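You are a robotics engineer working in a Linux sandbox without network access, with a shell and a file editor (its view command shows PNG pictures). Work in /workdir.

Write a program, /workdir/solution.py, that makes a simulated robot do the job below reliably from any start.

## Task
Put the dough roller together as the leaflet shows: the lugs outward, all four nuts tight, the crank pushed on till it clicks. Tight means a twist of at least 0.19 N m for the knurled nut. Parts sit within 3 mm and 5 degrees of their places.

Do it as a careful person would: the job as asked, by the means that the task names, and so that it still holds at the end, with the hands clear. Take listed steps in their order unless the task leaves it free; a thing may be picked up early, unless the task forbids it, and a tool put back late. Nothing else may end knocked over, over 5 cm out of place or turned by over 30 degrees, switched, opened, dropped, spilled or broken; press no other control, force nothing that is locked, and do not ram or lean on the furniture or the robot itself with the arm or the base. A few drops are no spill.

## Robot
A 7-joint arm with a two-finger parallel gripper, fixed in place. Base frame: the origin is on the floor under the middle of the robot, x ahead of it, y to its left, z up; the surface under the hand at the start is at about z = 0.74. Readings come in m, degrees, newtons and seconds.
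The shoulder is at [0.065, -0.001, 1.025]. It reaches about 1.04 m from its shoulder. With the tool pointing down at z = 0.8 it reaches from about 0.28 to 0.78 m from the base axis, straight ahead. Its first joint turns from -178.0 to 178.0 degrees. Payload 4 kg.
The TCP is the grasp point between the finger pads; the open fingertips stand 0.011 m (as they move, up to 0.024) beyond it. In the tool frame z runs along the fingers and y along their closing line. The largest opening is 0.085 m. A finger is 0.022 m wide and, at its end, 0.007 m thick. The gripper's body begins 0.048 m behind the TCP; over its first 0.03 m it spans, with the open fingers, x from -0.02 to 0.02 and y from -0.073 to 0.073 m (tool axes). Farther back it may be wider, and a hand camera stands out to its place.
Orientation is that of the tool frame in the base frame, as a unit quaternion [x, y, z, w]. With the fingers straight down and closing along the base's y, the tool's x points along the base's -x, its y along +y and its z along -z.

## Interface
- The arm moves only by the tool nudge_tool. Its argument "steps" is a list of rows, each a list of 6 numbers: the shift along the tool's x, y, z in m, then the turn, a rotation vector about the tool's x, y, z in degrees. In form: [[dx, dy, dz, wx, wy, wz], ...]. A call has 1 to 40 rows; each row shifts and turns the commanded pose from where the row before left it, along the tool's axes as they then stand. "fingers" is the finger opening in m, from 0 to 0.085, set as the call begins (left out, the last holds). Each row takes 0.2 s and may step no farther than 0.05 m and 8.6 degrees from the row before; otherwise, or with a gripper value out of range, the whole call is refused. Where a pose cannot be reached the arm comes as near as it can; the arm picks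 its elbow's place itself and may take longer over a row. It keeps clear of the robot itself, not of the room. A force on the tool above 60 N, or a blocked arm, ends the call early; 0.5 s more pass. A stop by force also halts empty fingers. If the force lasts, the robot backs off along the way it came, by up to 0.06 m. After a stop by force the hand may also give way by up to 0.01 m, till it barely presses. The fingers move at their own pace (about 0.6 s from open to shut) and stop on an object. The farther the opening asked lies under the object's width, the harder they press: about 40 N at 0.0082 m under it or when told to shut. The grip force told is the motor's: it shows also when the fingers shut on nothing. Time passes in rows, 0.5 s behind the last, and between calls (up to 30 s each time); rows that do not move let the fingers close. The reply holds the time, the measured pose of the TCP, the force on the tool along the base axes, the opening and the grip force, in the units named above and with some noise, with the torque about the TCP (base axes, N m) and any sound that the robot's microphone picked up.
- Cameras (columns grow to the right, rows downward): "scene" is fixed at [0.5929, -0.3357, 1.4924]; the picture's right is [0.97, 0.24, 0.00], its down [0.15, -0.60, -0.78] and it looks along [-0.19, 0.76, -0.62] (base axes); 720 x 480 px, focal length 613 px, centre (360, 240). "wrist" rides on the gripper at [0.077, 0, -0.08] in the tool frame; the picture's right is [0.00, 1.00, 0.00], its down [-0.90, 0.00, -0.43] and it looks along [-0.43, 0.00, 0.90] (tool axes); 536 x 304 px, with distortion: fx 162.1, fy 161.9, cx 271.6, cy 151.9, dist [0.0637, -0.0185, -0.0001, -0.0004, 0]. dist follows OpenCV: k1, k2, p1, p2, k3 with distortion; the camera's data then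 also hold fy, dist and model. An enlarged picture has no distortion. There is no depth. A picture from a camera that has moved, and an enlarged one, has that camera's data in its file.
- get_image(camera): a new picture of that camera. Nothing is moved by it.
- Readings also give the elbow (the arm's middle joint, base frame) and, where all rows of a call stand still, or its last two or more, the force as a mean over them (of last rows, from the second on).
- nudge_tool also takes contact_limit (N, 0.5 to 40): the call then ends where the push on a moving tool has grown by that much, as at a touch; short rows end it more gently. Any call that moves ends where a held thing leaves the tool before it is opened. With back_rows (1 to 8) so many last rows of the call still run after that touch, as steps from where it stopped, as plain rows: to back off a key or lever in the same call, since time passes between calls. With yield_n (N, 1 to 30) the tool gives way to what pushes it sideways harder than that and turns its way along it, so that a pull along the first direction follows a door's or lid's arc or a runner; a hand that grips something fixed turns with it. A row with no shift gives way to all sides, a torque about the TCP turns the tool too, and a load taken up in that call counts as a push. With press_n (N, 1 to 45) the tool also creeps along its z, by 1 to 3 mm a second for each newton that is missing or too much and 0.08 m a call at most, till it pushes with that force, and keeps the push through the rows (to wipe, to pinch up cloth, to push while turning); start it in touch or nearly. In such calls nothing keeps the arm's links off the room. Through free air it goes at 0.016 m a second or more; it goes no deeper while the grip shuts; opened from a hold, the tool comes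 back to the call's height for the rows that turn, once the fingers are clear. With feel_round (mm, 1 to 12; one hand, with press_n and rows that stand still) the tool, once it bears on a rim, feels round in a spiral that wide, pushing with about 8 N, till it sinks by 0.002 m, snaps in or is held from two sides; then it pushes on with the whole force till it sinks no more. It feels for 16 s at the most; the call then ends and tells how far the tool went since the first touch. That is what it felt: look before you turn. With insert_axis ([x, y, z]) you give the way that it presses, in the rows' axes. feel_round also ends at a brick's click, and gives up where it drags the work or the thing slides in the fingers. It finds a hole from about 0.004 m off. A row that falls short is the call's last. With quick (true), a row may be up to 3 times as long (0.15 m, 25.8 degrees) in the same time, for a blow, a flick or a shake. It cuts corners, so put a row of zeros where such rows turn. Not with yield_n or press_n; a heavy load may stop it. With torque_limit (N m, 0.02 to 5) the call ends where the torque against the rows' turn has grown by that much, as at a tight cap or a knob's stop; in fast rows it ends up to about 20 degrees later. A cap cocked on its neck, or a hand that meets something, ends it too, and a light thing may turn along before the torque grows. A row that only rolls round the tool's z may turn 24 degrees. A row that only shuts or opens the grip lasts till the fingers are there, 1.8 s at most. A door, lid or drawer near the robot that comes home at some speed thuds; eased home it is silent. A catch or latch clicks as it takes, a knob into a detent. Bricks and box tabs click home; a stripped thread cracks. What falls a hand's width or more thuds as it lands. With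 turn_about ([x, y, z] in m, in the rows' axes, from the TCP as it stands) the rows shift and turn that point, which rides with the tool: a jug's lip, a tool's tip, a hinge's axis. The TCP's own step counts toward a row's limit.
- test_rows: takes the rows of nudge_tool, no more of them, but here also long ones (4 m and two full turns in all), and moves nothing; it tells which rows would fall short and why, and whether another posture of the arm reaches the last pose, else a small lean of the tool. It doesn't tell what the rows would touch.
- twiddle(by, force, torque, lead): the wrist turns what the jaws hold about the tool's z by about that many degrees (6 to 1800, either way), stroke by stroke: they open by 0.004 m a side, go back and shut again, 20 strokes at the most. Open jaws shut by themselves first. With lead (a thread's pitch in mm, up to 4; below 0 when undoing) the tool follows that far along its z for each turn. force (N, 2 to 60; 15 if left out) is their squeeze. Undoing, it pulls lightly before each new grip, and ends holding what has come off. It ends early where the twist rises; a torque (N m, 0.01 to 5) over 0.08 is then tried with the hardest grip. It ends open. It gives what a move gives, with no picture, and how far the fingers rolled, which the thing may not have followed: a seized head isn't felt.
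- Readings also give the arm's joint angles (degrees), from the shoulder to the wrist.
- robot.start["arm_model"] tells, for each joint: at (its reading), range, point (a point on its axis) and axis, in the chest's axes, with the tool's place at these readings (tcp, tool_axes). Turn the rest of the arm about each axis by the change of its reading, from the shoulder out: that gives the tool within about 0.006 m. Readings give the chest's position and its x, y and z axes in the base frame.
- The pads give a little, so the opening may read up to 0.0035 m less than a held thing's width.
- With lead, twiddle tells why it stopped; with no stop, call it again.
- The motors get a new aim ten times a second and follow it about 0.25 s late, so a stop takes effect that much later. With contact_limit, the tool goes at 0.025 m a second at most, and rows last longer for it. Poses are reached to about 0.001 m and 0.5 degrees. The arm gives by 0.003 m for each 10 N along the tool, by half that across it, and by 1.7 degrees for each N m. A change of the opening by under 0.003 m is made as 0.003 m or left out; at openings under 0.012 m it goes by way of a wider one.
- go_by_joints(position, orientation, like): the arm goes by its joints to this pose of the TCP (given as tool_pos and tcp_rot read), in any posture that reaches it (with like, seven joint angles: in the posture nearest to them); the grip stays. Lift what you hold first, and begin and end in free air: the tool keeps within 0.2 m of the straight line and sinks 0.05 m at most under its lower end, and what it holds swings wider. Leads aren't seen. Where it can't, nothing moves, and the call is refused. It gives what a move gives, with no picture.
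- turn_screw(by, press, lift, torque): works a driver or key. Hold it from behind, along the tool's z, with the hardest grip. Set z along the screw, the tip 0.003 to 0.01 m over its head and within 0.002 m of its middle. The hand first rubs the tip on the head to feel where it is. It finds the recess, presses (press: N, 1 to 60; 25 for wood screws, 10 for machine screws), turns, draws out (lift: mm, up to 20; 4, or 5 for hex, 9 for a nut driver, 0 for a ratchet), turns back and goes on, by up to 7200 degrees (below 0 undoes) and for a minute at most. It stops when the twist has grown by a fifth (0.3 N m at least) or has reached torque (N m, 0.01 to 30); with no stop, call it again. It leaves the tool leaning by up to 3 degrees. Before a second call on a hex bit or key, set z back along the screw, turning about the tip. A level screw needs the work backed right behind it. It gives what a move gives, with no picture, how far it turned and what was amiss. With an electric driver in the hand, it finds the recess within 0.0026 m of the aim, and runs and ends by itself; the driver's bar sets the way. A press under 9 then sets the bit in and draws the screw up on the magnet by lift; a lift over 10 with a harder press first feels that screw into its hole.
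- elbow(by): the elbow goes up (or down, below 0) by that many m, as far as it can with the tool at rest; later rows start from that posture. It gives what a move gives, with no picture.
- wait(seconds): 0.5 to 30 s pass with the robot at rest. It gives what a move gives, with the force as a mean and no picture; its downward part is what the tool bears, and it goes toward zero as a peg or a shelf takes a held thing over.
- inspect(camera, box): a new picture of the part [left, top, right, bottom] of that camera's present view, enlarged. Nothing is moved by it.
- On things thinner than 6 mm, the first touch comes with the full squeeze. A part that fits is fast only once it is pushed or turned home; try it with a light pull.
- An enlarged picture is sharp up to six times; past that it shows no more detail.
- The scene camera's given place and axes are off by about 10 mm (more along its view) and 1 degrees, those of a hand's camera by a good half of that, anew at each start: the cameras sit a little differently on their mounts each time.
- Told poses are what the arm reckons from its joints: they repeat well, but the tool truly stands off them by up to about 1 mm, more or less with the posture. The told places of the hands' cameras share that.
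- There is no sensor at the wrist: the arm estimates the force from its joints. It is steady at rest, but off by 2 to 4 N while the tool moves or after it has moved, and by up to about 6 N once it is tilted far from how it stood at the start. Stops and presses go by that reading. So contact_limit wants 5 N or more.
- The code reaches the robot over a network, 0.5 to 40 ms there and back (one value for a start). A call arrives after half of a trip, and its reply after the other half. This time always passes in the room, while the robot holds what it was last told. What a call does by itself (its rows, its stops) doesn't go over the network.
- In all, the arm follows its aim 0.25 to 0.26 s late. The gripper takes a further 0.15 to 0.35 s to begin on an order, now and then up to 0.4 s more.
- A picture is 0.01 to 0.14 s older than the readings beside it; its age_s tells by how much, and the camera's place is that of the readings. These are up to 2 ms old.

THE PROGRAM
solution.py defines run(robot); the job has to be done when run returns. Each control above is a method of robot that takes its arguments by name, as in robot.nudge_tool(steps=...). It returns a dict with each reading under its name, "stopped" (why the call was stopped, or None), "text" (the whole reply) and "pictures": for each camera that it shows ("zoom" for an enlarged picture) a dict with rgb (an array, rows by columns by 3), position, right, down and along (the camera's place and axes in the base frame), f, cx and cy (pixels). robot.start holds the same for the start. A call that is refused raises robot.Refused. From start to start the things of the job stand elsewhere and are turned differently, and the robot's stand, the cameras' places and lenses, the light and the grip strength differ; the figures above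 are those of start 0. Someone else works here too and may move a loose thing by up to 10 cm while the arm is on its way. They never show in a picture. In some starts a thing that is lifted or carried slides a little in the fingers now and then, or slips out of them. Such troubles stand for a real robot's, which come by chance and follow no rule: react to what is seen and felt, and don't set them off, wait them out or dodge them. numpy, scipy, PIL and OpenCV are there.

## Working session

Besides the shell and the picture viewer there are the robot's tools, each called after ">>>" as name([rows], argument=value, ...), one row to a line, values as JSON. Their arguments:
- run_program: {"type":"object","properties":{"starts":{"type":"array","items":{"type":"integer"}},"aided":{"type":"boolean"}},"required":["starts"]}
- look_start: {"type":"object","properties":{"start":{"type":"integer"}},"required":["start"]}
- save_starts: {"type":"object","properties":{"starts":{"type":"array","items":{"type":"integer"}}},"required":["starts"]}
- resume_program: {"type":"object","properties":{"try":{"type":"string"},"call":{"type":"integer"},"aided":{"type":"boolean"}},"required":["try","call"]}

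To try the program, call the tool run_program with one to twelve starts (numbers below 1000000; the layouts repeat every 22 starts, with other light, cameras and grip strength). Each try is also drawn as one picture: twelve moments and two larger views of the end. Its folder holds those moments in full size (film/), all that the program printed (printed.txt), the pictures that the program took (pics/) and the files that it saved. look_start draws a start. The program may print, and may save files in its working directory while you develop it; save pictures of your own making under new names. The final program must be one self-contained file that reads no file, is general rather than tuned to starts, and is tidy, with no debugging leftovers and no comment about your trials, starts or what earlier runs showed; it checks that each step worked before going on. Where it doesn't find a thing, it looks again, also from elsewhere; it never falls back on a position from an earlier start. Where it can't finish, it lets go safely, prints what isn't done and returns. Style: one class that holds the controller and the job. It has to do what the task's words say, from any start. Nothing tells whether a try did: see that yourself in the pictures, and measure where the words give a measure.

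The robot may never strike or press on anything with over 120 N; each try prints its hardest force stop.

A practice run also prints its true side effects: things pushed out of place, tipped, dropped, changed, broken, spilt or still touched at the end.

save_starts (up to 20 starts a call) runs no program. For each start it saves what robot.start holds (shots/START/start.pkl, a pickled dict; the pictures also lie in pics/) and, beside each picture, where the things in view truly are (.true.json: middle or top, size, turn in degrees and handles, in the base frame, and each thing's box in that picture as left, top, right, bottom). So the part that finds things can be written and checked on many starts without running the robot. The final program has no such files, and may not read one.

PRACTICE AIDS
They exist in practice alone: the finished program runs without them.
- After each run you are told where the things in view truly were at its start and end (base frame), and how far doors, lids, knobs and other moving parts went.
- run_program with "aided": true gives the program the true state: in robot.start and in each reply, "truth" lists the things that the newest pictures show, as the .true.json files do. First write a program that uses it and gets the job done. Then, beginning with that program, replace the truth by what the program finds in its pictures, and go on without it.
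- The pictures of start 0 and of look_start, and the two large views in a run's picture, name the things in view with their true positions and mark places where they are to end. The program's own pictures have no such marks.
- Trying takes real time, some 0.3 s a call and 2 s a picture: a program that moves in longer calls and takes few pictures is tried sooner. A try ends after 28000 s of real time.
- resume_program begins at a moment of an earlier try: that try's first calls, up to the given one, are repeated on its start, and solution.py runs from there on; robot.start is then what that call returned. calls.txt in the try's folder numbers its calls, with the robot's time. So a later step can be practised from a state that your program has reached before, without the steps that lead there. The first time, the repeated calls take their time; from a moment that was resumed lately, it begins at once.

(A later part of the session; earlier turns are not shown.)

>>> run_program(starts=[0,1,2,3,6,7,8,10,14,17,18,21], aided=true)

```text
start 0: the program ran to its end; ended at 60 s after 41 calls; force stops 0; side effects: none; picture: runs/026_start0/film.png
truly, at the start (base frame, m): brass bush middle [0.563, 0.406, 0.75], turned 95.0 degrees; brass bush middle [0.557, 0.205, 0.75], turned 8.0 degrees; spacer block middle [0.369, 0.274, 0.763], turned -120.0 degrees; spacer block middle [0.744, 0.236, 0.763], turned -78.0 degrees; pressure block middle [0.545, 0.551, 0.75], turned -15.0 degrees; pressure block middle [0.622, 0.45, 0.75], turned 163.0 degrees; driving roller middle [0.141, 0.631, 0.774], turned -135.0 degrees; idle roller middle [0.192, 0.708, 0.774], turned -135.0 degrees; bearing bridge middle [0.035, 0.529, 0.746], turned -127.0 degrees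; bearing bridge middle [0.26, 0.752, 0.746], turned -173.0 degrees; knurled nut middle [0.232, 0.379, 0.748], turned 83.0 degrees; knurled nut middle [0.149, 0.52, 0.748], turned 146.0 degrees; knurled nut middle [0.316, 0.332, 0.748], turned 157.0 degrees; knurled nut middle [0.208, 0.481, 0.748], turned 118.0 degrees; crank middle [0.693, 0.392, 0.752], turned 45.0 degrees; roller cradle middle [0.159, 0.675, 0.758], turned -45.0 degrees
truly, at the end (base frame, m): brass bush middle [0.563, 0.406, 0.75], turned 95.0 degrees; brass bush middle [0.557, 0.205, 0.75], turned 8.0 degrees; spacer block middle [0.369, 0.274, 0.763], turned -120.0 degrees; spacer block middle [0.744, 0.236, 0.763], turned -78.0 degrees; pressure block middle [0.545, 0.551, 0.75], turned -15.0 degrees; pressure block middle [0.622, 0.45, 0.75], turned 163.0 degrees; driving roller middle [0.141, 0.631, 0.774], turned -135.0 degrees; idle roller middle [0.192, 0.708, 0.774], turned -135.0 degrees; bearing bridge middle [0.035, 0.529, 0.746], turned -127.0 degrees; bearing bridge middle [0.26, 0.752, 0.746], turned -173.0 degrees; knurled nut middle [0.232, 0.379, 0.748], turned 83.0 degrees; knurled nut middle [0.149, 0.52, 0.748], turned 146.0 degrees; knurled nut middle [0.316, 0.332, 0.748], turned 157.0 degrees; knurled nut middle [0.208, 0.481, 0.748], turned 118.0 degrees; crank middle [0.693, 0.392, 0.752], turned 45.0 degrees; roller cradle middle [0.159, 0.675, 0.758], turned -45.0 degrees
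[41|9] The dough roller is put together.
[41|9] END wall 37 cpu 2 fitted 0 clock 59.9

start 1: the program ran to its end; ended at 64 s after 43 calls; force stops 0; side effects: none; picture: runs/026_start1/film.png
truly, at the start (base frame, m): brass bush middle [0.455, 0.082, 0.75], turned -92.0 degrees; brass bush middle [0.503, -0.009, 0.75], turned -85.0 degrees; spacer block middle [0.212, 0.321, 0.763], turned 63.0 degrees; spacer block middle [0.612, 0.14, 0.763], turned -67.0 degrees; pressure block middle [0.339, 0.245, 0.75], turned 141.0 degrees; pressure block middle [0.577, 0.274, 0.75], turned 71.0 degrees; driving roller middle [0.065, 0.55, 0.774], turned -138.0 degrees; idle roller middle [0.119, 0.625, 0.774], turned -138.0 degrees; bearing bridge middle [0.288, 0.593, 0.746], turned -53.0 degrees; bearing bridge middle [0.242, 0.219, 0.746], turned 77.0 degrees; knurled nut middle [0.151, 0.395, 0.748], turned -84.0 degrees; knurled nut middle [0.513, 0.476, 0.748], turned 34.0 degrees; knurled nut middle [0.504, 0.394, 0.748], turned -63.0 degrees; knurled nut middle [0.542, 0.187, 0.748], turned -155.0 degrees; crank middle [0.674, 0.336, 0.752], turned 22.0 degrees
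truly, at the end (base frame, m): brass bush middle [0.455, 0.082, 0.75], turned -92.0 degrees; brass bush middle [0.503, -0.009, 0.75], turned -85.0 degrees; spacer block middle [0.212, 0.321, 0.763], turned 63.0 degrees; spacer block middle [0.612, 0.14, 0.763], turned -67.0 degrees; pressure block middle [0.339, 0.245, 0.75], turned 141.0 degrees; pressure block middle [0.577, 0.274, 0.75], turned 71.0 degrees; driving roller middle [0.065, 0.55, 0.774], turned -138.0 degrees; idle roller middle [0.119, 0.625, 0.774], turned -138.0 degrees; bearing bridge middle [0.288, 0.593, 0.746], turned -53.0 degrees; bearing bridge middle [0.242, 0.219, 0.746], turned 77.0 degrees; knurled nut middle [0.151, 0.395, 0.748], turned -84.0 degrees; knurled nut middle [0.513, 0.476, 0.748], turned 34.0 degrees; knurled nut middle [0.504, 0.394, 0.748], turned -63.0 degrees; knurled nut middle [0.542, 0.187, 0.748], turned -155.0 degrees; crank middle [0.674, 0.336, 0.752], turned 22.0 degrees; roller cradle middle [0.085, 0.594, 0.758], turned -48.0 degrees
[43|9] The dough roller is put together.
[43|9] END wall 38 cpu 2 fitted 0 clock 63.9

start 2: the program ran to its end; ended at 61 s after 34 calls; force stops 0; side effects: none; picture: runs/026_start2/film.png
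truly, at the start (base frame, m): brass bush middle [0.674, -0.06, 0.75], turned 159.0 degrees; brass bush middle [0.309, -0.001, 0.75], turned 79.0 degrees; spacer block middle [0.404, -0.119, 0.763], turned 178.0 degrees; spacer block middle [0.821, -0.118, 0.763], turned -106.0 degrees; pressure block middle [0.487, -0.306, 0.75], turned -26.0 degrees; pressure block middle [0.372, -0.229, 0.75], turned -109.0 degrees; driving roller middle [0.453, 0.366, 0.774], turned 165.0 degrees; idle roller middle [0.545, 0.36, 0.774], turned 165.0 degrees; bearing bridge middle [0.548, 0.18, 0.746], turned -128.0 degrees; bearing bridge middle [0.34, 0.062, 0.746], turned -82.0 degrees; knurled nut middle [0.358, 0.121, 0.748], turned 7.0 degrees; knurled nut middle [0.319, 0.352, 0.748], turned 37.0 degrees; knurled nut middle [0.267, -0.173, 0.748], turned 169.0 degrees; knurled nut middle [0.323, 0.193, 0.748], turned 87.0 degrees; crank middle [0.524, -0.148, 0.752], turned 26.0 degrees; roller cradle middle [0.5, 0.372, 0.758], turned -105.0 degrees
truly, at the end (base frame, m): brass bush middle [0.674, -0.06, 0.75], turned 159.0 degrees; brass bush middle [0.309, -0.001, 0.75], turned 79.0 degrees; spacer block middle [0.404, -0.119, 0.763], turned 178.0 degrees; spacer block middle [0.821, -0.118, 0.763], turned -106.0 degrees; pressure block middle [0.487, -0.306, 0.75], turned -26.0 degrees; pressure block middle [0.372, -0.229, 0.75], turned -109.0 degrees; driving roller middle [0.453, 0.366, 0.774], turned 165.0 degrees; idle roller middle [0.545, 0.36, 0.774], turned 165.0 degrees; bearing bridge middle [0.548, 0.18, 0.746], turned -128.0 degrees; bearing bridge middle [0.34, 0.062, 0.746], turned -82.0 degrees; knurled nut middle [0.358, 0.121, 0.748], turned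 7.0 degrees; knurled nut middle [0.319, 0.352, 0.748], turned 37.0 degrees; knurled nut middle [0.267, -0.173, 0.748], turned 169.0 degrees; knurled nut middle [0.323, 0.193, 0.748], turned 87.0 degrees; crank middle [0.524, -0.148, 0.752], turned 26.0 degrees; roller cradle middle [0.5, 0.372, 0.758], turned -105.0 degrees
[34|9] The dough roller is put together.
[34|9] END wall 34 cpu 2 fitted 0 clock 60.6

start 3: the program ran to its end; ended at 63 s after 46 calls; force stops 0; side effects: none; picture: runs/026_start3/film.png
truly, at the start (base frame, m): brass bush middle [0.422, 0.318, 0.75], turned 38.0 degrees; brass bush middle [0.418, 0.141, 0.75], turned -135.0 degrees; spacer block middle [0.292, 0.304, 0.763], turned 100.0 degrees; spacer block middle [0.491, 0.121, 0.763], turned 23.0 degrees; pressure block middle [0.473, 0.55, 0.75], turned -86.0 degrees; pressure block middle [0.555, 0.443, 0.75], turned 70.0 degrees; driving roller middle [0.052, 0.652, 0.774], turned -129.0 degrees; idle roller middle [0.094, 0.734, 0.774], turned -129.0 degrees; bearing bridge middle [-0.053, 0.563, 0.746], turned -73.0 degrees; bearing bridge middle [0.278, 0.64, 0.746], turned 112.0 degrees; knurled nut middle [0.081, 0.384, 0.748], turned -124.0 degrees; knurled nut middle [0.283, 0.215, 0.748], turned -49.0 degrees; knurled nut middle [0.427, 0.243, 0.748], turned 85.0 degrees; knurled nut middle [0.369, 0.258, 0.748], turned -99.0 degrees; crank middle [0.565, 0.313, 0.752], turned 33.0 degrees
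truly, at the end (base frame, m): brass bush middle [0.422, 0.318, 0.75], turned 38.0 degrees; brass bush middle [0.418, 0.141, 0.75], turned -135.0 degrees; spacer block middle [0.292, 0.304, 0.763], turned 100.0 degrees; spacer block middle [0.491, 0.121, 0.763], turned 23.0 degrees; pressure block middle [0.473, 0.55, 0.75], turned -86.0 degrees; pressure block middle [0.555, 0.443, 0.75], turned 70.0 degrees; driving roller middle [0.052, 0.652, 0.774], turned -129.0 degrees; idle roller middle [0.094, 0.734, 0.774], turned -129.0 degrees; bearing bridge middle [-0.053, 0.563, 0.746], turned -73.0 degrees; bearing bridge middle [0.278, 0.64, 0.746], turned 112.0 degrees; knurled nut middle [0.081, 0.384, 0.748], turned -124.0 degrees; knurled nut middle [0.283, 0.215, 0.748], turned -49.0 degrees; knurled nut middle [0.427, 0.243, 0.748], turned 85.0 degrees; knurled nut middle [0.369, 0.258, 0.748], turned -99.0 degrees; crank middle [0.565, 0.313, 0.752], turned 33.0 degrees; roller cradle middle [0.065, 0.699, 0.758], turned -39.0 degrees
[46|9] The dough roller is put together.
[46|9] END wall 38 cpu 2 fitted 0 clock 62.8

start 6: the program ran to its end; ended at 58 s after 34 calls; force stops 0; side effects: none; picture: runs/026_start6/film.png
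truly, at the start (base frame, m): brass bush middle [0.144, -0.35, 0.75], turned 144.0 degrees; brass bush middle [0.104, -0.769, 0.75], turned 15.0 degrees; spacer block middle [0.37, -0.62, 0.763], turned 142.0 degrees; spacer block middle [0.067, -0.632, 0.763], turned -43.0 degrees; pressure block middle [-0.033, -0.488, 0.75], turned -20.0 degrees; pressure block middle [0.081, -0.508, 0.75], turned -155.0 degrees; driving roller middle [0.514, -0.2, 0.774], turned 131.0 degrees; idle roller middle [0.587, -0.256, 0.774], turned 131.0 degrees; bearing bridge middle [0.508, -0.016, 0.746], turned -62.0 degrees; bearing bridge middle [0.503, -0.438, 0.746], turned 129.0 degrees; knurled nut middle [0.464, -0.126, 0.748], turned -147.0 degrees; knurled nut middle [0.317, -0.163, 0.748], turned 86.0 degrees; knurled nut middle [0.142, -0.587, 0.748], turned -179.0 degrees; knurled nut middle [0.335, -0.216, 0.748], turned -128.0 degrees; crank middle [0.349, -0.728, 0.752], turned -38.0 degrees
truly, at the end (base frame, m): brass bush middle [0.144, -0.35, 0.75], turned 144.0 degrees; brass bush middle [0.104, -0.769, 0.75], turned 15.0 degrees; spacer block middle [0.37, -0.62, 0.763], turned 142.0 degrees; spacer block middle [0.067, -0.632, 0.763], turned -43.0 degrees; pressure block middle [-0.033, -0.488, 0.75], turned -20.0 degrees; pressure block middle [0.081, -0.508, 0.75], turned -155.0 degrees; driving roller middle [0.514, -0.2, 0.774], turned 131.0 degrees; idle roller middle [0.587, -0.256, 0.774], turned 131.0 degrees; bearing bridge middle [0.508, -0.016, 0.746], turned -62.0 degrees; bearing bridge middle [0.503, -0.438, 0.746], turned 129.0 degrees; knurled nut middle [0.464, -0.126, 0.748], turned -147.0 degrees; knurled nut middle [0.317, -0.163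, 0.748], turned 86.0 degrees; knurled nut middle [0.142, -0.587, 0.748], turned -179.0 degrees; knurled nut middle [0.335, -0.216, 0.748], turned -128.0 degrees; crank middle [0.349, -0.728, 0.752], turned -38.0 degrees; roller cradle middle [0.557, -0.221, 0.758], turned -139.0 degrees
[34|9] The dough roller is put together.
[34|9] END wall 35 cpu 2 fitted 0 clock 58.4

start 7: the program ran to its end; ended at 59 s after 34 calls; force stops 0; side effects: none; picture: runs/026_start7/film.png
truly, at the start (base frame, m): brass bush middle [0.394, -0.589, 0.75], turned -128.0 degrees; brass bush middle [0.349, -0.7, 0.75], turned 14.0 degrees; spacer block middle [0.321, -0.288, 0.763], turned 175.0 degrees; spacer block middle [0.603, -0.366, 0.763], turned 18.0 degrees; pressure block middle [0.701, -0.37, 0.75], turned 131.0 degrees; pressure block middle [0.619, -0.427, 0.75], turned 173.0 degrees; driving roller middle [0.423, 0.074, 0.774], turned 172.0 degrees; idle roller middle [0.515, 0.08, 0.774], turned 172.0 degrees; bearing bridge middle [0.26, -0.222, 0.746], turned -2.0 degrees; bearing bridge middle [0.325, -0.028, 0.746], turned 19.0 degrees; knurled nut middle [0.529, -0.084, 0.748], turned -81.0 degrees; knurled nut middle [0.395, -0.418, 0.748], turned -158.0 degrees; knurled nut middle [0.382, -0.303, 0.748], turned -90.0 degrees; knurled nut middle [0.315, -0.419, 0.748], turned 164.0 degrees; crank middle [0.506, -0.566, 0.752], turned 37.0 degrees; roller cradle middle [0.47, 0.086, 0.758], turned -98.0 degrees
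truly, at the end (base frame, m): brass bush middle [0.394, -0.589, 0.75], turned -128.0 degrees; brass bush middle [0.349, -0.7, 0.75], turned 14.0 degrees; spacer block middle [0.321, -0.288, 0.763], turned 175.0 degrees; spacer block middle [0.603, -0.366, 0.763], turned 18.0 degrees; pressure block middle [0.701, -0.37, 0.75], turned 131.0 degrees; pressure block middle [0.619, -0.427, 0.75], turned 173.0 degrees; driving roller middle [0.423, 0.074, 0.774], turned 172.0 degrees; idle roller middle [0.515, 0.08, 0.774], turned 172.0 degrees; bearing bridge middle [0.26, -0.222, 0.746], turned -2.0 degrees; bearing bridge middle [0.325, -0.028, 0.746], turned 19.0 degrees; knurled nut middle [0.529, -0.084, 0.748], turned -81.0 degrees; knurled nut middle [0.395, -0.418, 0.748], turned -158.0 degrees; knurled nut middle [0.382, -0.303, 0.748], turned -90.0 degrees; knurled nut middle [0.315, -0.419, 0.748], turned 164.0 degrees; crank middle [0.506, -0.566, 0.752], turned 37.0 degrees; roller cradle middle [0.47, 0.086, 0.758], turned -98.0 degrees
[34|9] The dough roller is put together.
[34|9] END wall 35 cpu 2 fitted 0 clock 59.2

start 8: the program ran to its end; ended at 60 s after 35 calls; force stops 0; side effects: none; picture: runs/026_start8/film.png
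truly, at the start (base frame, m): brass bush middle [0.633, 0.058, 0.75], turned 110.0 degrees; brass bush middle [0.36, 0.166, 0.75], turned 122.0 degrees; spacer block middle [0.496, 0.113, 0.763], turned -16.0 degrees; spacer block middle [0.568, -0.006, 0.763], turned 67.0 degrees; pressure block middle [0.639, 0.383, 0.75], turned -32.0 degrees; pressure block middle [0.557, 0.19, 0.75], turned -55.0 degrees; driving roller middle [0.273, 0.569, 0.774], turned -132.0 degrees; idle roller middle [0.319, 0.648, 0.774], turned -132.0 degrees; bearing bridge middle [0.178, 0.47, 0.746], turned -74.0 degrees; bearing bridge middle [0.241, 0.271, 0.746], turned 47.0 degrees; knurled nut middle [0.538, 0.412, 0.748], turned -121.0 degrees; knurled nut middle [0.587, 0.234, 0.748], turned -39.0 degrees; knurled nut middle [0.51, 0.486, 0.748], turned 109.0 degrees; knurled nut middle [0.502, 0.017, 0.748], turned 138.0 degrees; crank middle [0.757, 0.165, 0.752], turned 12.0 degrees
truly, at the end (base frame, m): brass bush middle [0.633, 0.058, 0.75], turned 110.0 degrees; brass bush middle [0.36, 0.166, 0.75], turned 122.0 degrees; spacer block middle [0.496, 0.113, 0.763], turned -16.0 degrees; spacer block middle [0.568, -0.006, 0.763], turned 67.0 degrees; pressure block middle [0.639, 0.383, 0.75], turned -32.0 degrees; pressure block middle [0.557, 0.19, 0.75], turned -55.0 degrees; driving roller middle [0.273, 0.569, 0.774], turned -132.0 degrees; idle roller middle [0.319, 0.648, 0.774], turned -132.0 degrees; bearing bridge middle [0.178, 0.47, 0.746], turned -74.0 degrees; bearing bridge middle [0.241, 0.271, 0.746], turned 47.0 degrees; knurled nut middle [0.538, 0.412, 0.748], turned -121.0 degrees; knurled nut middle [0.587, 0.234, 0.748], turned -39.0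 degrees; knurled nut middle [0.51, 0.486, 0.748], turned 109.0 degrees; knurled nut middle [0.502, 0.017, 0.748], turned 138.0 degrees; crank middle [0.757, 0.165, 0.752], turned 12.0 degrees; roller cradle middle [0.288, 0.614, 0.758], turned -42.0 degrees
[35|9] The dough roller is put together.
[35|9] END wall 37 cpu 2 fitted 0 clock 60.5

start 10: the program ran to its end; ended at 58 s after 34 calls; force stops 0; side effects: none; picture: runs/026_start10/film.png
truly, at the start (base frame, m): brass bush middle [0.458, -0.601, 0.75], turned 147.0 degrees; brass bush middle [0.253, -0.62, 0.75], turned -77.0 degrees; spacer block middle [0.331, -0.401, 0.763], turned -167.0 degrees; spacer block middle [0.334, -0.509, 0.763], turned 58.0 degrees; pressure block middle [0.564, -0.552, 0.75], turned 160.0 degrees; pressure block middle [0.258, -0.464, 0.75], turned 87.0 degrees; driving roller middle [0.399, -0.092, 0.774], turned 178.0 degrees; idle roller middle [0.489, -0.076, 0.774], turned 178.0 degrees; bearing bridge middle [0.256, -0.039, 0.746], turned -111.0 degrees; bearing bridge middle [0.265, -0.322, 0.746], turned 80.0 degrees; knurled nut middle [0.297, 0.071, 0.748], turned 1.0 degrees; knurled nut middle [0.532, -0.245, 0.748], turned 30.0 degrees; knurled nut middle [0.572, -0.34, 0.748], turned 16.0 degrees; knurled nut middle [0.323, -0.593, 0.748], turned 167.0 degrees; crank middle [0.499, -0.71, 0.752], turned 8.0 degrees; roller cradle middle [0.443, -0.074, 0.758], turned -92.0 degrees
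truly, at the end (base frame, m): brass bush middle [0.458, -0.601, 0.75], turned 147.0 degrees; brass bush middle [0.253, -0.62, 0.75], turned -77.0 degrees; spacer block middle [0.331, -0.401, 0.763], turned -167.0 degrees; spacer block middle [0.334, -0.509, 0.763], turned 58.0 degrees; pressure block middle [0.564, -0.552, 0.75], turned 160.0 degrees; pressure block middle [0.258, -0.464, 0.75], turned 87.0 degrees; driving roller middle [0.399, -0.092, 0.774], turned 178.0 degrees; idle roller middle [0.489, -0.076, 0.774], turned 178.0 degrees; bearing bridge middle [0.256, -0.039, 0.746], turned -111.0 degrees; bearing bridge middle [0.265, -0.322, 0.746], turned 80.0 degrees; knurled nut middle [0.297, 0.071, 0.748], turned 1.0 degrees; knurled nut middle [0.532, -0.245, 0.748], turned 30.0 degrees; knurled nut middle [0.572, -0.34, 0.748], turned 16.0 degrees; knurled nut middle [0.323, -0.593, 0.748], turned 167.0 degrees; crank middle [0.499, -0.71, 0.752], turned 8.0 degrees; roller cradle middle [0.443, -0.074, 0.758], turned -92.0 degrees
[34|9] The dough roller is put together.
[34|9] END wall 33 cpu 2 fitted 0 clock 58.3

start 14: the program ran to its end; ended at 61 s after 35 calls; force stops 0; side effects: none; picture: runs/026_start14/film.png
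truly, at the start (base frame, m): brass bush middle [0.695, -0.124, 0.75], turned -178.0 degrees; brass bush middle [0.713, 0.173, 0.75], turned 87.0 degrees; spacer block middle [0.674, 0.236, 0.763], turned 160.0 degrees; spacer block middle [0.626, -0.024, 0.763], turned 173.0 degrees; pressure block middle [0.639, 0.074, 0.75], turned -170.0 degrees; pressure block middle [0.6, 0.135, 0.75], turned -69.0 degrees; driving roller middle [0.283, 0.555, 0.774], turned -139.0 degrees; idle roller middle [0.338, 0.629, 0.774], turned -139.0 degrees; bearing bridge middle [0.086, 0.586, 0.746], turned 42.0 degrees; bearing bridge middle [0.266, 0.344, 0.746], turned -8.0 degrees; knurled nut middle [0.461, 0.2, 0.748], turned 130.0 degrees; knurled nut middle [0.373, 0.183, 0.748], turned -89.0 degrees; knurled nut middle [0.484, 0.485, 0.748], turned 32.0 degrees; knurled nut middle [0.36, 0.391, 0.748], turned 47.0 degrees; crank middle [0.815, 0.336, 0.752], turned 48.0 degrees
truly, at the end (base frame, m): brass bush middle [0.695, -0.124, 0.75], turned -178.0 degrees; brass bush middle [0.713, 0.173, 0.75], turned 87.0 degrees; spacer block middle [0.674, 0.236, 0.763], turned 160.0 degrees; spacer block middle [0.626, -0.024, 0.763], turned 173.0 degrees; pressure block middle [0.639, 0.074, 0.75], turned -170.0 degrees; pressure block middle [0.6, 0.135, 0.75], turned -69.0 degrees; driving roller middle [0.283, 0.555, 0.774], turned -139.0 degrees; idle roller middle [0.338, 0.629, 0.774], turned -139.0 degrees; bearing bridge middle [0.086, 0.586, 0.746], turned 42.0 degrees; bearing bridge middle [0.266, 0.344, 0.746], turned -8.0 degrees; knurled nut middle [0.461, 0.2, 0.748], turned 130.0 degrees; knurled nut middle [0.373, 0.183, 0.748], turned -89.0 degrees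; knurled nut middle [0.484, 0.485, 0.748], turned 32.0 degrees; knurled nut middle [0.36, 0.391, 0.748], turned 47.0 degrees; crank middle [0.815, 0.336, 0.752], turned 48.0 degrees; roller cradle middle [0.304, 0.599, 0.758], turned -49.0 degrees
[35|9] The dough roller is put together.
[35|9] END wall 34 cpu 2 fitted 0 clock 60.7

start 17: the program ran to its end; ended at 64 s after 42 calls; force stops 0; side effects: none; picture: runs/026_start17/film.png
truly, at the start (base frame, m): brass bush middle [0.357, 0.155, 0.75], turned 105.0 degrees; brass bush middle [0.582, 0.055, 0.75], turned 61.0 degrees; spacer block middle [0.662, 0.435, 0.763], turned -80.0 degrees; spacer block middle [0.494, 0.264, 0.763], turned 111.0 degrees; pressure block middle [0.47, 0.188, 0.75], turned -97.0 degrees; pressure block middle [0.734, 0.305, 0.75], turned 75.0 degrees; driving roller middle [0.17, 0.631, 0.774], turned -147.0 degrees; idle roller middle [0.235, 0.696, 0.774], turned -147.0 degrees; bearing bridge middle [0.163, 0.484, 0.746], turned -139.0 degrees; bearing bridge middle [0.242, 0.292, 0.746], turned -113.0 degrees; knurled nut middle [0.509, 0.095, 0.748], turned -140.0 degrees; knurled nut middle [0.577, 0.184, 0.748], turned -91.0 degrees; knurled nut middle [0.154, 0.428, 0.748], turned 115.0 degrees; knurled nut middle [0.329, 0.274, 0.748], turned 120.0 degrees; crank middle [0.582, 0.34, 0.752], turned 53.0 degrees
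truly, at the end (base frame, m): brass bush middle [0.357, 0.155, 0.75], turned 105.0 degrees; brass bush middle [0.582, 0.055, 0.75], turned 61.0 degrees; spacer block middle [0.662, 0.435, 0.763], turned -80.0 degrees; spacer block middle [0.494, 0.264, 0.763], turned 111.0 degrees; pressure block middle [0.47, 0.188, 0.75], turned -97.0 degrees; pressure block middle [0.734, 0.305, 0.75], turned 75.0 degrees; driving roller middle [0.17, 0.631, 0.774], turned -147.0 degrees; idle roller middle [0.235, 0.696, 0.774], turned -147.0 degrees; bearing bridge middle [0.163, 0.484, 0.746], turned -139.0 degrees; bearing bridge middle [0.242, 0.292, 0.746], turned -113.0 degrees; knurled nut middle [0.509, 0.095, 0.748], turned -140.0 degrees; knurled nut middle [0.577, 0.184, 0.748], turned -91.0 degrees; knurled nut middle [0.154, 0.428, 0.748], turned 115.0 degrees; knurled nut middle [0.329, 0.274, 0.748], turned 120.0 degrees; crank middle [0.582, 0.34, 0.752], turned 53.0 degrees; roller cradle middle [0.197, 0.671, 0.758], turned -57.0 degrees
[42|9] The dough roller is put together.
[42|9] END wall 40 cpu 2 fitted 0 clock 64.0

start 18: the program ran to its end; ended at 60 s after 34 calls; force stops 0; side effects: none; picture: runs/026_start18/film.png
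truly, at the start (base frame, m): brass bush middle [0.478, 0.2, 0.75], turned -19.0 degrees; brass bush middle [0.558, -0.007, 0.75], turned 6.0 degrees; spacer block middle [0.759, 0.209, 0.763], turned 136.0 degrees; spacer block middle [0.688, -0.011, 0.763], turned -159.0 degrees; pressure block middle [0.583, 0.16, 0.75], turned 36.0 degrees; pressure block middle [0.415, 0.056, 0.75], turned -130.0 degrees; driving roller middle [0.511, 0.587, 0.774], turned -179.0 degrees; idle roller middle [0.601, 0.607, 0.774], turned -179.0 degrees; bearing bridge middle [0.411, 0.472, 0.746], turned -179.0 degrees; bearing bridge middle [0.469, 0.365, 0.746], turned 5.0 degrees; knurled nut middle [0.417, 0.232, 0.748], turned 105.0 degrees; knurled nut middle [0.482, 0.289, 0.748], turned 33.0 degrees; knurled nut middle [0.693, 0.203, 0.748], turned 4.0 degrees; knurled nut middle [0.719, 0.275, 0.748], turned 100.0 degrees; crank middle [0.731, 0.093, 0.752], turned -7.0 degrees
truly, at the end (base frame, m): brass bush middle [0.478, 0.2, 0.75], turned -19.0 degrees; brass bush middle [0.558, -0.007, 0.75], turned 6.0 degrees; spacer block middle [0.759, 0.209, 0.763], turned 136.0 degrees; spacer block middle [0.688, -0.011, 0.763], turned -159.0 degrees; pressure block middle [0.583, 0.16, 0.75], turned 36.0 degrees; pressure block middle [0.415, 0.056, 0.75], turned -130.0 degrees; driving roller middle [0.511, 0.587, 0.774], turned -179.0 degrees; idle roller middle [0.601, 0.607, 0.774], turned -179.0 degrees; bearing bridge middle [0.411, 0.472, 0.746], turned -179.0 degrees; bearing bridge middle [0.469, 0.365, 0.746], turned 5.0 degrees; knurled nut middle [0.417, 0.232, 0.748], turned 105.0 degrees; knurled nut middle [0.482, 0.289, 0.748], turned 33.0 degrees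; knurled nut middle [0.693, 0.203, 0.748], turned 4.0 degrees; knurled nut middle [0.719, 0.275, 0.748], turned 100.0 degrees; crank middle [0.731, 0.093, 0.752], turned -7.0 degrees; roller cradle middle [0.555, 0.606, 0.758], turned -89.0 degrees
[34|9] The dough roller is put together.
[34|9] END wall 35 cpu 2 fitted 0 clock 60.2

start 21: the program ran to its end; ended at 57 s after 34 calls; force stops 0; side effects: none; picture: runs/026_start21/film.png
truly, at the start (base frame, m): brass bush middle [0.451, 0.091, 0.75], turned 36.0 degrees; brass bush middle [0.646, 0.243, 0.75], turned -179.0 degrees; spacer block middle [0.439, 0.222, 0.763], turned -7.0 degrees; spacer block middle [0.656, 0.147, 0.763], turned 35.0 degrees; pressure block middle [0.837, 0.232, 0.75], turned -57.0 degrees; pressure block middle [0.749, -0.049, 0.75], turned 34.0 degrees; driving roller middle [0.269, 0.561, 0.774], turned -163.0 degrees; idle roller middle [0.35, 0.605, 0.774], turned -163.0 degrees; bearing bridge middle [0.092, 0.504, 0.746], turned 14.0 degrees; bearing bridge middle [0.165, 0.391, 0.746], turned -58.0 degrees; knurled nut middle [0.345, 0.33, 0.748], turned -152.0 degrees; knurled nut middle [0.617, 0.496, 0.748], turned -12.0 degrees; knurled nut middle [0.238, 0.363, 0.748], turned -134.0 degrees; knurled nut middle [0.55, 0.501, 0.748], turned 112.0 degrees; crank middle [0.731, 0.321, 0.752], turned 36.0 degrees
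truly, at the end (base frame, m): brass bush middle [0.451, 0.091, 0.75], turned 36.0 degrees; brass bush middle [0.646, 0.243, 0.75], turned -179.0 degrees; spacer block middle [0.439, 0.222, 0.763], turned -7.0 degrees; spacer block middle [0.656, 0.147, 0.763], turned 35.0 degrees; pressure block middle [0.837, 0.232, 0.75], turned -57.0 degrees; pressure block middle [0.749, -0.049, 0.75], turned 34.0 degrees; driving roller middle [0.269, 0.561, 0.774], turned -163.0 degrees; idle roller middle [0.35, 0.605, 0.774], turned -163.0 degrees; bearing bridge middle [0.092, 0.504, 0.746], turned 14.0 degrees; bearing bridge middle [0.165, 0.391, 0.746], turned -58.0 degrees; knurled nut middle [0.345, 0.33, 0.748], turned -152.0 degrees; knurled nut middle [0.617, 0.496, 0.748], turned -12.0 degrees; knurled nut middle [0.238, 0.363, 0.748], turned -134.0 degrees; knurled nut middle [0.55, 0.501, 0.748], turned 112.0 degrees; crank middle [0.731, 0.321, 0.752], turned 36.0 degrees; roller cradle middle [0.306, 0.592, 0.758], turned -73.0 degrees
[34|9] The dough roller is put together.
[34|9] END wall 34 cpu 2 fitted 0 clock 56.6
```

```bash
cd /workdir; grep -h leaflet runs/026_*/log.txt | head -40; ls runs | tail -20; wc -l src/*.py
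```

```text
[ 41|  9] leaflet [[0.67, 0.51, 0.47]] [-319.1, 196.6, 0.5] yaw 3.7 tilt 0.0 0.3s
[ 43|  9] leaflet [[0.64, 0.48, 0.45]] [-319.2, 226.0, 0.8] yaw 5.4 tilt 0.0 0.3s
[ 34|  9] leaflet [[0.64, 0.48, 0.47]] [-254.6, 202.1, 0.6] yaw 8.4 tilt 0.0 0.3s
[ 35|  9] leaflet [[0.66, 0.43, 0.38]] [-212.9, 200.1, 0.8] yaw 8.4 tilt 0.0 0.3s
[ 42|  9] leaflet [[0.57, 0.46, 0.45]] [-156.6, 208.7, 0.5] yaw 4.5 tilt 0.0 0.3s
[ 34|  9] leaflet [[0.63, 0.32, 0.31]] [-361.5, 172.3, 0.3] yaw -9.1 tilt 0.0 0.3s
[ 34|  9] leaflet [[0.66, 0.45, 0.44]] [-252.2, 166.6, 0.6] yaw 3.9 tilt 0.0 0.3s
[ 34|  9] leaflet [[0.65, 0.44, 0.43]] [-303.8, 216.9, 0.5] yaw -5.0 tilt 0.0 0.4s
[ 46|  9] leaflet [[0.63, 0.43, 0.41]] [-261.2, 211.8, 0.6] yaw 3.1 tilt 0.0 0.3s
[ 34|  9] leaflet [[0.66, 0.66, 0.41]] [-180.5, 188.1, 0.4] yaw 4.3 tilt 0.0 0.3s
[ 34|  9] leaflet [[0.68, 0.5, 0.49]] [-218.5, 204.8, 0.8] yaw -9.1 tilt 0.0 0.3s
[ 35|  9] leaflet [[0.64, 0.46, 0.43]] [-315.7, 220.9, 0.7] yaw 1.8 tilt 0.0 0.3s
023_start9
024_start9
025_start2002
025_start2003
025_start2004
025_start2005
025_start2006
025_start2007
026_start0
026_start1
026_start10
026_start14
026_start17
026_start18
026_start2
026_start21
026_start3
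026_start6
026_start7
026_start8
    21 src/a_head.py
   198 src/b_geom.py
   129 src/c_models.py
   370 src/d_vision.py
   304 src/e_plan.py
   983 src/f_job.py
  2005 total
```

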